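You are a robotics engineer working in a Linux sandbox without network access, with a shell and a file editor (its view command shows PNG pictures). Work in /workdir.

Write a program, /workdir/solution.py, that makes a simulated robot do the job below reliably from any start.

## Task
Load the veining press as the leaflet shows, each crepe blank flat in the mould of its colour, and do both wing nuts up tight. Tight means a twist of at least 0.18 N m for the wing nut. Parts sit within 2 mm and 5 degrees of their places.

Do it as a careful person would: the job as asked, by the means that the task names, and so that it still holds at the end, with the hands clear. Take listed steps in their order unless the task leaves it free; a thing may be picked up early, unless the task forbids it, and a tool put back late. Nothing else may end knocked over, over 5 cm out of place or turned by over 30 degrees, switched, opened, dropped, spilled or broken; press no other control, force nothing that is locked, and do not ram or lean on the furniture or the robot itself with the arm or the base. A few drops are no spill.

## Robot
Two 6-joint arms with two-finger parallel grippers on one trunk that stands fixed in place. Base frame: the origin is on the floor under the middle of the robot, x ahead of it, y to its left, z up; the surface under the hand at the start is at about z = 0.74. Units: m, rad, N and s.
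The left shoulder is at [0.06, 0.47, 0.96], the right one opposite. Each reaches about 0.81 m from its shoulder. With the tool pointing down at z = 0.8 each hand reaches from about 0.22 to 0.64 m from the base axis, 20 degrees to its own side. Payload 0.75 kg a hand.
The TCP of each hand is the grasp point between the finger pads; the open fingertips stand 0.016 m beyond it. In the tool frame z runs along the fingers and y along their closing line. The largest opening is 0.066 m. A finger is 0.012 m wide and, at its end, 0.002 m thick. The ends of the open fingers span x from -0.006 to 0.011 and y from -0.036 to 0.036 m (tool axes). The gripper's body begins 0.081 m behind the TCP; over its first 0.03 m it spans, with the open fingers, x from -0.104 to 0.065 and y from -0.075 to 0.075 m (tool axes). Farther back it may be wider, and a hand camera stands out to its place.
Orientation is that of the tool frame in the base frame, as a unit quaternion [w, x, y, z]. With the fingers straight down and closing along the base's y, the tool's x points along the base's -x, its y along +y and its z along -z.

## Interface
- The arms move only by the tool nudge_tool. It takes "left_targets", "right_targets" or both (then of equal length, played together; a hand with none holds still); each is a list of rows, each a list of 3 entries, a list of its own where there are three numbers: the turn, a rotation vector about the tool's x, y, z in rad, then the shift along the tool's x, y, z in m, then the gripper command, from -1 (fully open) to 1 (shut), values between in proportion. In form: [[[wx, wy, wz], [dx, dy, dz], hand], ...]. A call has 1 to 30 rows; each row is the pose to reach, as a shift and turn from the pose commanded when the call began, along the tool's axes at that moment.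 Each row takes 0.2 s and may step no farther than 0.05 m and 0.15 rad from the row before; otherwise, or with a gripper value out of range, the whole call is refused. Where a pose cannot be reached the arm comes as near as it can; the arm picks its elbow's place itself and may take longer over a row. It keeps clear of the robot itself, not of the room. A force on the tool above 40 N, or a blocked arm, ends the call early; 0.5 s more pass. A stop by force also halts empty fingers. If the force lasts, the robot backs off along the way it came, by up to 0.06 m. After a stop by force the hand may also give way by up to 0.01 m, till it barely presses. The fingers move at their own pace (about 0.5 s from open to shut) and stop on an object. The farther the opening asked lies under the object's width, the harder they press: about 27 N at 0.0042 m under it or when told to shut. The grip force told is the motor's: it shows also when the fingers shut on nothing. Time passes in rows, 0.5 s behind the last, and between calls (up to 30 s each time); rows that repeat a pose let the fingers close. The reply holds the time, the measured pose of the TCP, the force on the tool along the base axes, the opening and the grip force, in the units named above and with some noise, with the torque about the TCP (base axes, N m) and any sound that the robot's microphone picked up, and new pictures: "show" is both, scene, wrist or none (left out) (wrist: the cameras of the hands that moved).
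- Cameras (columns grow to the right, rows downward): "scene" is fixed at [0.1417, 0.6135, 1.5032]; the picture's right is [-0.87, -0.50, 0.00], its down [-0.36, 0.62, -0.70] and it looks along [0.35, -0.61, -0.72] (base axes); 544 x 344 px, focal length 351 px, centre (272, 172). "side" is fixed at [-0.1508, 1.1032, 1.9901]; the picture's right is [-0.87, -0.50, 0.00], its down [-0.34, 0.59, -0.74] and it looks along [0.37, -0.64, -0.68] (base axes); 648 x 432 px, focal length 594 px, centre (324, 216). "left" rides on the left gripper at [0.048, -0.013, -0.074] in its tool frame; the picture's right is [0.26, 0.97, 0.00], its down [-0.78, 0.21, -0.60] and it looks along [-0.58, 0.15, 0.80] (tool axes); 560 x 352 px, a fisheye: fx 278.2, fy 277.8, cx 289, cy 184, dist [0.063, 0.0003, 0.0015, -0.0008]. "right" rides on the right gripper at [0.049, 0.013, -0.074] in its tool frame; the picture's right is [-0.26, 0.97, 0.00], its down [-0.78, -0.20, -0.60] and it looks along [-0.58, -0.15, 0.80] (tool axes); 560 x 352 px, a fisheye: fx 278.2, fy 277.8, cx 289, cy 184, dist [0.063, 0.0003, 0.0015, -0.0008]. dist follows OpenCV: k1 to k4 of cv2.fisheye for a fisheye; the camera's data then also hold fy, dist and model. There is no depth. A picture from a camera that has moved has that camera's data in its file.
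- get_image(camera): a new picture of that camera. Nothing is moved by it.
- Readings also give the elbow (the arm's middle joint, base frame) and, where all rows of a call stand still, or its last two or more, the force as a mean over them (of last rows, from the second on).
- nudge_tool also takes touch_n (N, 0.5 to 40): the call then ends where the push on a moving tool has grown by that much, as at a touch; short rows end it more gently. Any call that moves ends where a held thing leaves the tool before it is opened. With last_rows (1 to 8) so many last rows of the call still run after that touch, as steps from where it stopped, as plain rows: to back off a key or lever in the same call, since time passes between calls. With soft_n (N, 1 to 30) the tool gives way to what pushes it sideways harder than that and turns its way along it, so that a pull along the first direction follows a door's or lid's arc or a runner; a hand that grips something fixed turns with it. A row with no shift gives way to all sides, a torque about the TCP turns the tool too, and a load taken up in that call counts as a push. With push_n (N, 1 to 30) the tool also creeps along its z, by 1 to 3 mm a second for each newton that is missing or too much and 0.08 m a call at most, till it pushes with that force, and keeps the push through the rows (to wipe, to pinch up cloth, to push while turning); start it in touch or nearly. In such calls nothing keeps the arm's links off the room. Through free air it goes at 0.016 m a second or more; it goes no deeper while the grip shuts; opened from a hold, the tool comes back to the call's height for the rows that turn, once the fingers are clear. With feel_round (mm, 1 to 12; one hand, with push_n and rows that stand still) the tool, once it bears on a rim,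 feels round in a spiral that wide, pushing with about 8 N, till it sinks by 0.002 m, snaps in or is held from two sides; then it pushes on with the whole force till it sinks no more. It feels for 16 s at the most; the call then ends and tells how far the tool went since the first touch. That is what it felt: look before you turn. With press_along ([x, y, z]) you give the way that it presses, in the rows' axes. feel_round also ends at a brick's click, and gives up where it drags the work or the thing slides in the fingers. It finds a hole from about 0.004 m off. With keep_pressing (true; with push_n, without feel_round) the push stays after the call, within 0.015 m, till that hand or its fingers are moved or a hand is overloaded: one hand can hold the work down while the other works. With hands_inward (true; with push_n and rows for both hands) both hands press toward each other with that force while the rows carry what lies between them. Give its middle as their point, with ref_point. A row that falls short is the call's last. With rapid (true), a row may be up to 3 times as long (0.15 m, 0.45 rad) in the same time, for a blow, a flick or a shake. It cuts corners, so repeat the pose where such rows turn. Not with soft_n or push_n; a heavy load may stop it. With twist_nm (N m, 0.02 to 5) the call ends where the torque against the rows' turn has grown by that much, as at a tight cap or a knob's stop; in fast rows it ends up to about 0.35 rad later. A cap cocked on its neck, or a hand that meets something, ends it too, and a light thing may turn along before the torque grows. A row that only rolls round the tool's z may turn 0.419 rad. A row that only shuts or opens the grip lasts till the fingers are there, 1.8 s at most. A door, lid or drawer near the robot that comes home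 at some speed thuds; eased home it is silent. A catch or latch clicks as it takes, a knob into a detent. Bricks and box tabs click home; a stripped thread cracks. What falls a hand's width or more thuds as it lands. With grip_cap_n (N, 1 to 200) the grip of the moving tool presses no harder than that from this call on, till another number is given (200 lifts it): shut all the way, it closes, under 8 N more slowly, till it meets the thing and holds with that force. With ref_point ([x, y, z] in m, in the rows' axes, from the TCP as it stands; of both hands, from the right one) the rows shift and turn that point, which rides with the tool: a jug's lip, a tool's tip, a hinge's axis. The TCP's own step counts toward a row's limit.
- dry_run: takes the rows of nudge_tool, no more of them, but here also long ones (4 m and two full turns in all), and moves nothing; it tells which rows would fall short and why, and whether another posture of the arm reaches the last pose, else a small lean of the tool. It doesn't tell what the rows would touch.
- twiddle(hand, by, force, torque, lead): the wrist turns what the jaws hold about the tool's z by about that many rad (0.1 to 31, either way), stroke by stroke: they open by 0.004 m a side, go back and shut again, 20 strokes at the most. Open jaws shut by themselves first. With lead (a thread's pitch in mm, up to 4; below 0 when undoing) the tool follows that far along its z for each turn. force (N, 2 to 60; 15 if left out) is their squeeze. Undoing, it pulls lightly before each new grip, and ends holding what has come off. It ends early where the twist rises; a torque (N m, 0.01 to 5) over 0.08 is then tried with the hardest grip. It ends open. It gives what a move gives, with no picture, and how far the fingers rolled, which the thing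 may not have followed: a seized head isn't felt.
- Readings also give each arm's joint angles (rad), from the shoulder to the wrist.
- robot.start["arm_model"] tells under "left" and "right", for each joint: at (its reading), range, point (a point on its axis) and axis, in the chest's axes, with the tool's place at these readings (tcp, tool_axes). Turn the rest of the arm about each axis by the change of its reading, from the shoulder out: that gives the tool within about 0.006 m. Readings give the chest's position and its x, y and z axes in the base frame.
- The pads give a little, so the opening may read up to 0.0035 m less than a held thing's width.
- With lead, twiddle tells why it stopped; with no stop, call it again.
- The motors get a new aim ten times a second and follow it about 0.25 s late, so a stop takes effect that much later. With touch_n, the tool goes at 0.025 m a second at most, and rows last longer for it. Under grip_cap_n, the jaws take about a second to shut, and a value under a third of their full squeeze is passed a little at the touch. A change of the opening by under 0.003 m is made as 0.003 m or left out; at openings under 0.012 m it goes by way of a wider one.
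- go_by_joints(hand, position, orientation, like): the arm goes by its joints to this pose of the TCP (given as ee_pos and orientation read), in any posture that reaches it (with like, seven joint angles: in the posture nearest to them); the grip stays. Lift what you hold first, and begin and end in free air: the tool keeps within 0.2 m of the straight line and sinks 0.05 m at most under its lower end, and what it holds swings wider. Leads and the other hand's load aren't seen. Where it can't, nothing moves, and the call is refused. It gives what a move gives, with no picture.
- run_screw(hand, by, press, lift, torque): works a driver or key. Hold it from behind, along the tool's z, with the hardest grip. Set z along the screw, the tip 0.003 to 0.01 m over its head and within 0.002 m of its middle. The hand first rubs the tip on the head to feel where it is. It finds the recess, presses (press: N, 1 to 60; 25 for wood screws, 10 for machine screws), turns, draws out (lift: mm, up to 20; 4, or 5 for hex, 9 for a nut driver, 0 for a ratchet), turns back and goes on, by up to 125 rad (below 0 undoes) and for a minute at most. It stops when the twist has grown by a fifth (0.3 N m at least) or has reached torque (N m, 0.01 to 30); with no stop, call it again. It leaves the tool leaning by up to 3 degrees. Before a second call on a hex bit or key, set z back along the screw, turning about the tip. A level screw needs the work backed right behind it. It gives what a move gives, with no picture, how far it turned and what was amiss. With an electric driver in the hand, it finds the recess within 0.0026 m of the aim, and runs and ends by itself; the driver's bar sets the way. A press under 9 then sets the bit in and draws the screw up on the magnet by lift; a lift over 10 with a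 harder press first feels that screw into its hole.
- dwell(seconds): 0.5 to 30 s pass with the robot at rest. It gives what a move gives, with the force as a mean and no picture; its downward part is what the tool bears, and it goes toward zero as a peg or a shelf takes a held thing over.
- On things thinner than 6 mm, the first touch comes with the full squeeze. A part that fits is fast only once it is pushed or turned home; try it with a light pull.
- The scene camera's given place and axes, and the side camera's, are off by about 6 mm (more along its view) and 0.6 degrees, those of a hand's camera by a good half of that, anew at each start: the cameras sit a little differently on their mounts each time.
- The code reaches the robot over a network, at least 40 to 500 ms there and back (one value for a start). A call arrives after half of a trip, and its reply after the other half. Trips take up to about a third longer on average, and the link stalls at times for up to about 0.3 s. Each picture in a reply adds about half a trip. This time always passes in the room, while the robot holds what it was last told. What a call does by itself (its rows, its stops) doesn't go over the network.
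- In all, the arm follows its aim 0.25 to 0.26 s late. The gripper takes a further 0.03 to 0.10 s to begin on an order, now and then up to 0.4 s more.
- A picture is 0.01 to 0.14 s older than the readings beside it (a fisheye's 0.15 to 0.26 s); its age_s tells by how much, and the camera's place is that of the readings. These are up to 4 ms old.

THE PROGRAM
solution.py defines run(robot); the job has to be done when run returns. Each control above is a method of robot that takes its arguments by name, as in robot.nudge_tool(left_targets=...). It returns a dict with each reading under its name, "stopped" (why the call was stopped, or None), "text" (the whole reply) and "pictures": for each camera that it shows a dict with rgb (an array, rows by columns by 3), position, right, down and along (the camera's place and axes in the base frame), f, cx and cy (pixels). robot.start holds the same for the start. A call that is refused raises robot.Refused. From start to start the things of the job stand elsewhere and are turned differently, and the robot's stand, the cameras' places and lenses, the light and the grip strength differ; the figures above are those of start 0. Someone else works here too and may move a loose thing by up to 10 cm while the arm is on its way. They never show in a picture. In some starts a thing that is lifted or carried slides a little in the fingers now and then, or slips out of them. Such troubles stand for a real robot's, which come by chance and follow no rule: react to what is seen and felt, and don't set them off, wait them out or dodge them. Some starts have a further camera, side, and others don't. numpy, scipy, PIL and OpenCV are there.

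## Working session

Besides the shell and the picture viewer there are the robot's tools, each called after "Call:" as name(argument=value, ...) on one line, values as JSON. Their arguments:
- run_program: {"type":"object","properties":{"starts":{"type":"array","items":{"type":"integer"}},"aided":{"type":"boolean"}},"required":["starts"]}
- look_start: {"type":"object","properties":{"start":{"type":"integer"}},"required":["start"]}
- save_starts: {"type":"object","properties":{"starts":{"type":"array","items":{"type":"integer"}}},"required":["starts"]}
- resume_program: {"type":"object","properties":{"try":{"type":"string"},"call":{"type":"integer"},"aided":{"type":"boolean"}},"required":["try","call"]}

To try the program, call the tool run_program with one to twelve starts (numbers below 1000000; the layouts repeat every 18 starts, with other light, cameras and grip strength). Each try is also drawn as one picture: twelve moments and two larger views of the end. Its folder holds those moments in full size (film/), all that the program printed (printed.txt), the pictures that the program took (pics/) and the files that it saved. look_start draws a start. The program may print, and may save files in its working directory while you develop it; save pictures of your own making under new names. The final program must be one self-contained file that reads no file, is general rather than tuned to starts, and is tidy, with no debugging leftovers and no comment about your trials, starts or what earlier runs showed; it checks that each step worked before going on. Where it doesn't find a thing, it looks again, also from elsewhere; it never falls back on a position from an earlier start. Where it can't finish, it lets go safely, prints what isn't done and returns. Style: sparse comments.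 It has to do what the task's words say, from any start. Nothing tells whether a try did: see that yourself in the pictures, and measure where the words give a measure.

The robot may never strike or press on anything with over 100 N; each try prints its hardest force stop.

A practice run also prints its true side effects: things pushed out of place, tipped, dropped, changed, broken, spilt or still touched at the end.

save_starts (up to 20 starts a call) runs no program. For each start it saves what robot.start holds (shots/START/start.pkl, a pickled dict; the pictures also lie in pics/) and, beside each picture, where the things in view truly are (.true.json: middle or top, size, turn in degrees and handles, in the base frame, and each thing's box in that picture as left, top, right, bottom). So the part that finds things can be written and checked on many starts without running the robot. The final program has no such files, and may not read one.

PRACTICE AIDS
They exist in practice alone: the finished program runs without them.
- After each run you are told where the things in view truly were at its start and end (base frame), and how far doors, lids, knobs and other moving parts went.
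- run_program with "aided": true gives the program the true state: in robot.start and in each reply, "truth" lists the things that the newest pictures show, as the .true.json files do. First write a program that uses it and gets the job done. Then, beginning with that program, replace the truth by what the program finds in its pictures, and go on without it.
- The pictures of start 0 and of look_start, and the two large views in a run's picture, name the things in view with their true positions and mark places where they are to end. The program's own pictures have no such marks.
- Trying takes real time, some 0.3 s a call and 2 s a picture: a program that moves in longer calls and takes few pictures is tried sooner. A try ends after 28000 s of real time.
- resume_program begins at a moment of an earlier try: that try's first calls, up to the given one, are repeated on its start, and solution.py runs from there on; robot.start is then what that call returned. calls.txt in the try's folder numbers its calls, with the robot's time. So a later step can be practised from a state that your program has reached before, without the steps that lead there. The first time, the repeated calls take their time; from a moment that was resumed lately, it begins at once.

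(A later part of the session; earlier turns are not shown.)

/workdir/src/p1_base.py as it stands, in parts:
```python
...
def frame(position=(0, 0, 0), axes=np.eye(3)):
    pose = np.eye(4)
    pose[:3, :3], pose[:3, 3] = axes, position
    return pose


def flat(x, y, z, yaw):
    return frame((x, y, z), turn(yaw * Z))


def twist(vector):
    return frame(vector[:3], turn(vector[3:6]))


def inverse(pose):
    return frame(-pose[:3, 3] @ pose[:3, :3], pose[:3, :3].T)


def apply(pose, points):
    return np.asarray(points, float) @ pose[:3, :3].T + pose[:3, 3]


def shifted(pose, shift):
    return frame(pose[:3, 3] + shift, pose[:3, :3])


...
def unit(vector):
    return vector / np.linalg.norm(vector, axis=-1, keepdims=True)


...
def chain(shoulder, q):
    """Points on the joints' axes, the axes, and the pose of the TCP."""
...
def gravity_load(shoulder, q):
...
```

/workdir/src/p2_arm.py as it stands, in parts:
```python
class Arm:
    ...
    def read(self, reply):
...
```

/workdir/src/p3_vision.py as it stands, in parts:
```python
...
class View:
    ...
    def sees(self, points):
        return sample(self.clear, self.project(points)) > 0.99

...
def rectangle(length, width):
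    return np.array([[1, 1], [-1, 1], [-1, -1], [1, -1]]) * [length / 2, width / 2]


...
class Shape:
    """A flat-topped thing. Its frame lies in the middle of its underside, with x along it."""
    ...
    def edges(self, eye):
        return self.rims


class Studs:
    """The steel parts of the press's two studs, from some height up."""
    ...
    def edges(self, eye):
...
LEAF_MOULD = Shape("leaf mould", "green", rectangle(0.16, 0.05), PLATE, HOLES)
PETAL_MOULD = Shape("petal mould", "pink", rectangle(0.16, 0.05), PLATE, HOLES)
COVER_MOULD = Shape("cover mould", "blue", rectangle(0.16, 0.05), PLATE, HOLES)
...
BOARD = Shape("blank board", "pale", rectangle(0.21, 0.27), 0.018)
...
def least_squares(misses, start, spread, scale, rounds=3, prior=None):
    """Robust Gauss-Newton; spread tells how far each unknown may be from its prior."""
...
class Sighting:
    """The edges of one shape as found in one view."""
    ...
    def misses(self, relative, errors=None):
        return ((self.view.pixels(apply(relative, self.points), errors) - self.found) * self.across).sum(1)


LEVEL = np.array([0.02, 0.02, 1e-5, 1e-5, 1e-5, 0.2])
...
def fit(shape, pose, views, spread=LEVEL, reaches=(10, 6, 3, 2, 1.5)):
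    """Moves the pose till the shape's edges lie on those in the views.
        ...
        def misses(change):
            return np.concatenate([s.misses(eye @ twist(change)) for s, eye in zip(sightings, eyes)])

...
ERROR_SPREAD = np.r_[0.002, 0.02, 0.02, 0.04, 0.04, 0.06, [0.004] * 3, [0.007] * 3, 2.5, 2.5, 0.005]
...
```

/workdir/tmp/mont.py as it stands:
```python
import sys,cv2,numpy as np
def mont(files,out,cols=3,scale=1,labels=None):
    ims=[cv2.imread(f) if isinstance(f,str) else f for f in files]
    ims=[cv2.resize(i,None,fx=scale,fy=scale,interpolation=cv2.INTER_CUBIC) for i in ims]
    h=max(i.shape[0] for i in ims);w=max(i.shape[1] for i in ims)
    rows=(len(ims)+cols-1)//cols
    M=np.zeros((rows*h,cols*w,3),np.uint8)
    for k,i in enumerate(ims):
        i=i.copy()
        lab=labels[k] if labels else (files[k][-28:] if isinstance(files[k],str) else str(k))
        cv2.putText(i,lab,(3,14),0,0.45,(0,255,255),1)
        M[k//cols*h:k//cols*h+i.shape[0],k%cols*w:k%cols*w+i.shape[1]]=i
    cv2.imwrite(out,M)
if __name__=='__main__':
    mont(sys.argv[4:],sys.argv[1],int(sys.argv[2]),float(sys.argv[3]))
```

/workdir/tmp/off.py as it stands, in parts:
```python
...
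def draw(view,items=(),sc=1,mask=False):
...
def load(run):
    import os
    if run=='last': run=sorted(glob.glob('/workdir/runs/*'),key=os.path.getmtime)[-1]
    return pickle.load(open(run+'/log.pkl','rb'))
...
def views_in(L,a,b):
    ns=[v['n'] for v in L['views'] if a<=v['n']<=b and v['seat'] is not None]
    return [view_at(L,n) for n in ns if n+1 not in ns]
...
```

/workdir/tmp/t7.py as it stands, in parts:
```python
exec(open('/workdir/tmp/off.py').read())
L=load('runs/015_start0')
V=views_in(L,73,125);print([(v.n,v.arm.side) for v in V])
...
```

View /workdir/tmp/m1.png

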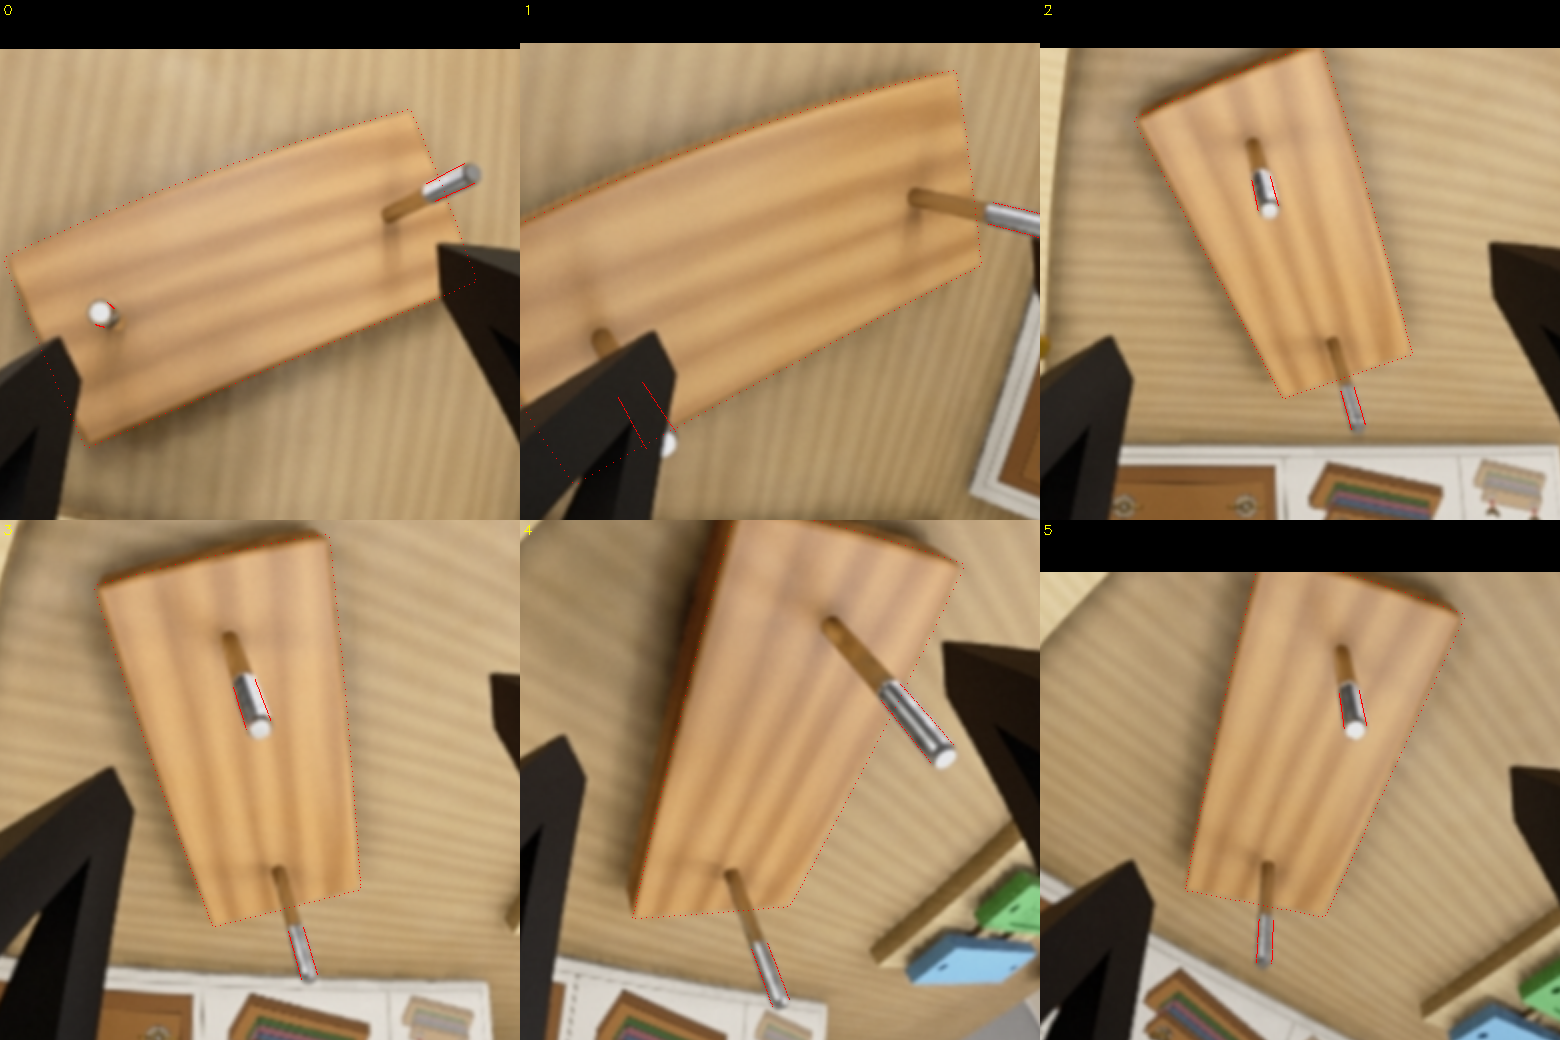

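```bash
cd /workdir && cat > tmp/t8.py <<'E'
exec(open('/workdir/tmp/off.py').read())
from scipy.optimize import least_squares as LS
L=load('runs/015_start0')
side=sys.argv[1]
B=Shape('base','orange',rectangle(.198,.088),.0215)
S=Studs(0)
def seen(v,sh,P): return v.sees(apply(P,sh.edges(np.ones(3))[:,:3])).mean()>0.5
AV=[v for v in views_in(L,0,169) if v.arm.side==side]
e0=AV[-1].arm.errors
for v in AV: v.arm.errors=e0
if side=='left':
    G=[([LEAF_MOULD],flat(.5642,.3341,.766,np.radians(99)),0,152),([PETAL_MOULD],flat(.4139,.3104,.766,np.radians(98.9)),0,152),([COVER_MOULD],flat(.6394,.346,.766,np.radians(99)),0,152),
   ([B,S],flat(.580,.012,.74,np.radians(27)),0,125),([B,S],flat(.3326,-.0235,.74,np.radians(9.8)),133,152)]
else:
    G=[([BOARD],flat(.5719,-.2289,.74,np.radians(79.7)),0,125),([B,S],flat(.5686,.011,.74,np.radians(26.8)),0,125)]
groups=[]
for shs,P,a,b in G:
    vs=[v for v in AV if a<=v.n<=b and seen(v,shs[0],P)]
    P,m,s=fit(shs[0],P,vs,LEVEL);print(shs[0].name,len(vs),P[:3,3]*1e3,round(m,2))
    g=[]
    for v in vs:
        p,m,s=fit(shs[0],P,[v],np.array([.003,.003,.003,.005,.005,.005]),(5,3,2))
        if m>0.6:
            for sh in shs: g.append(Sighting(sh,p,v,2))
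    groups.append([P,g]);print('  ',[s.view.n for s in g if s.shape is shs[0]])
sh=AV[0].arm.shoulder
for v in AV: v.load=gravity_load(sh,v.q)
def place(v,x):
    q=v.q+x[:6]+x[18:24]*v.load+x[26:32]*np.tanh(v.load/0.1)
    pts,ax,T=chain(sh,q)
    T=shifted(T,x[24]*unit(pts[2]-pts[1])+x[25]*unit(pts[3]-pts[2]))
    M=frame(sh)@twist(np.r_[0,0,x[15:18],0])@frame(-sh)
    return M@T@v.arm.seat@twist(x[6:12])
N=34
def res(x,per=False):
    eyes={};out=[]
    for k,(P,g) in enumerate(groups):
        P=P@flat(*x[N+3*k:N+3*k+2],0,x[N+3*k+2])
        for s in g:
            if s.view not in eyes: eyes[s.view]=inverse(place(s.view,x))
            Q=P@frame((0,0,x[32]),np.diag([1+x[33]/.1,1+x[33]/.045,1])) if s.shape is B else P
            out.append(s.misses(eyes[s.view]@Q,x[:15]))
    return out if per else np.concatenate(out)
for name,ex in (('plain',[]),('base',[15,16,17]),('flex',[19,20,21,22]),('backlash',[27,28,29,30]),('links',[24,25]),('base+flex',[15,16,17,19,20,21,22]),('all',[15,16,17,19,20,21,22,24,25,27,28,29,30])):
    sp=np.r_[ERROR_SPREAD,np.full(N-15,1e-7),[.05,.05,.3]*len(groups)];sp[ex]=0.01;sp[32:34]=0.002
    x=np.zeros(len(sp));x[:15]=e0
    for sc in(1,.4,.3): x=least_squares(res,x,sp,sc,2,0*sp)
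    r=res(x);print(name,'med %.3f p90 %.3f'%(np.median(abs(r)),np.percentile(abs(r),90)),x[:6]*1e3,x[ex]*1e3,'dh,dr',x[32:34]*1e3)
    print('     ',[np.round((P@flat(*x[N+3*k:N+3*k+2],0,0))[:2,3]*1e3,1).tolist() for k,(P,g) in enumerate(groups)])
E
python3 tmp/t8.py left; python3 tmp/t8.py right
```

```text
leaf mould 20 [564.17 334.11 766.  ] 0.92
   [33, 35, 38, 40, 43, 45, 47, 49, 51, 53, 55, 57, 59, 61, 63, 65, 67, 138, 150, 152]
petal mould 15 [413.92 310.49 765.99] 0.81
   [33, 38, 40, 43, 45, 51, 53, 55, 57, 59, 61, 63, 65, 138, 152]
cover mould 19 [639.27 346.04 766.01] 0.95
   [33, 35, 38, 40, 43, 45, 47, 49, 51, 53, 55, 57, 59, 61, 63, 67, 138, 150, 152]
base 10 [580.92  14.07 739.99] 0.67
   [35, 49, 51, 55, 57, 59, 63, 67, 69, 72]
base 7 [331.85 -22.09 740.  ] 0.42
   [135, 138, 140, 142, 144, 146, 148]
plain med 0.267 p90 0.801 [ -0.01  -1.05   0.53   1.87 -39.34 -27.84] [] dh,dr [-3.3  -0.25]
      [[564.0, 334.1], [413.7, 310.6], [639.2, 345.7], [581.1, 11.7], [333.0, -23.2]]
base med 0.199 p90 0.571 [ -0.01 -15.31   1.81   2.2  -37.07 -29.86] [ 0.66  0.57 13.52] dh,dr [-0.78 -0.02]
      [[562.7, 333.9], [412.3, 310.3], [637.9, 345.7], [580.2, 11.2], [331.4, -24.1]]
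flex med 0.232 p90 0.722 [ -0.02   3.23  -2.14   1.77 -37.73 -28.58] [-0.54  0.01  2.91 -1.12] dh,dr [-2.66 -0.18]
      [[564.4, 334.0], [413.9, 310.4], [639.7, 345.6], [581.6, 11.2], [333.3, -23.4]]
backlash med 0.246 p90 0.742 [ -0.    -2.11   1.31   1.7  -38.58 -27.96] [-0.44  0.45  1.14 -0.41] dh,dr [-3.21 -0.19]
      [[563.5, 334.2], [413.0, 310.7], [638.7, 345.9], [580.9, 11.7], [332.9, -22.7]]
links med 0.242 p90 0.720 [ -0.02  -2.72  -0.04   1.73 -37.59 -27.5 ] [-0.31  1.49] dh,dr [-3.04 -0.13]
      [[565.1, 333.7], [414.7, 310.2], [640.5, 345.3], [582.1, 10.8], [333.6, -24.2]]
base+flex med 0.189 p90 0.549 [ -0.02 -12.89   0.72   2.08 -36.34 -29.43] [-0.04  1.27 13.42 -0.21 -0.09 -2.28 -3.39] dh,dr [-1.05  0.03]
      [[562.8, 333.9], [412.4, 310.4], [638.0, 345.8], [580.3, 11.1], [331.4, -24.1]]
all med 0.182 p90 0.530 [ -0.02  -9.82   2.13   1.9  -36.21 -28.82] [-0.38  3.16 16.05 -0.52 -1.07 -5.76 -5.26 -0.34 -1.25 -2.4   0.61  0.78  0.37] dh,dr [-0.93  0.02]
      [[561.7, 334.4], [411.4, 310.8], [637.0, 346.2], [579.2, 11.9], [330.6, -23.2]]
blank board 19 [ 571.93 -229.    740.  ] 0.93
   [5, 8, 10, 12, 14, 16, 18, 20, 22, 24, 26, 28, 30, 96, 104, 106, 110, 114, 116]
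base 28 [568.94  10.9  739.98] 0.75
   [8, 12, 14, 16, 22, 24, 76, 78, 80, 84, 86, 89, 92, 94, 96, 98, 100, 102, 104, 106, 108, 110, 112, 116, 118, 120, 123, 125]
plain med 0.199 p90 0.717 [ 0.01  0.32 -2.11 -0.39 15.61 -8.21] [] dh,dr [-0.98  0.05]
      [[571.8, -229.0], [568.7, 11.0]]
base med 0.186 p90 0.706 [ 0.   -3.44 -1.06 -0.4  15.34 -9.04] [ 1.61 -0.63  5.69] dh,dr [-0.81  0.08]
      [[571.0, -228.9], [568.2, 11.2]]
flex med 0.201 p90 0.711 [ 0.02 -1.6  -1.66 -0.3  15.12 -8.23] [0.11 0.25 0.47 0.35] dh,dr [-1.    0.04]
      [[571.6, -229.1], [568.6, 10.9]]
backlash med 0.198 p90 0.703 [ 0.01  0.04 -1.59 -0.4  15.5  -8.15] [ 0.04 -0.39  0.04  0.2 ] dh,dr [-0.95  0.05]
      [[571.8, -229.0], [568.7, 10.9]]
links med 0.196 p90 0.721 [ 0.02  0.79 -2.13 -0.38 15.59 -8.25] [0.61 0.05] dh,dr [-1.19  0.06]
      [[572.1, -228.9], [569.1, 11.4]]
base+flex med 0.186 p90 0.703 [ 0.   -4.91 -0.54 -0.41 15.37 -8.98] [ 1.36 -0.8   6.03  0.07 -0.02 -0.53  0.07] dh,dr [-0.82  0.07]
      [[570.9, -229.0], [568.1, 11.2]]
all med 0.178 p90 0.687 [ 0.   -3.51 -0.23 -0.4  14.64 -9.09] [ 2.14  0.67  3.77  0.29  0.27  0.22 -0.83  0.46  0.98 -0.84 -0.04  0.1   0.5 ] dh,dr [-1.05  0.09]
      [[571.8, -228.4], [569.1, 12.0]]
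```

```bash
cd /workdir && tail -n 14 runs/015_start0/calls.txt | cut -c1-260; cat > tmp/t9.py <<'E'
exec(open('/workdir/tmp/off.py').read())
L=load('runs/015_start0')
V=views_in(L,226,251)
mont([draw(v) for v in V[-6:]],'tmp/m1.png',3,labels=['%d %.4f'%(v.n,v.opening) for v in V[-6:]])
E
python3 tmp/t9.py
```

```text
238 493.9 s nudge_tool
239 494.9 s nudge_tool
240 496.7 s nudge_tool
241 497.7 s nudge_tool
242 499.2 s nudge_tool
243 501.3 s nudge_tool
244 502.3 s nudge_tool
245 504.1 s nudge_tool
246 505.1 s nudge_tool
247 506.2 s nudge_tool
248 507.8 s nudge_tool
249 509.5 s nudge_tool
250 511.3 s nudge_tool
251 512.3 s nudge_tool
```

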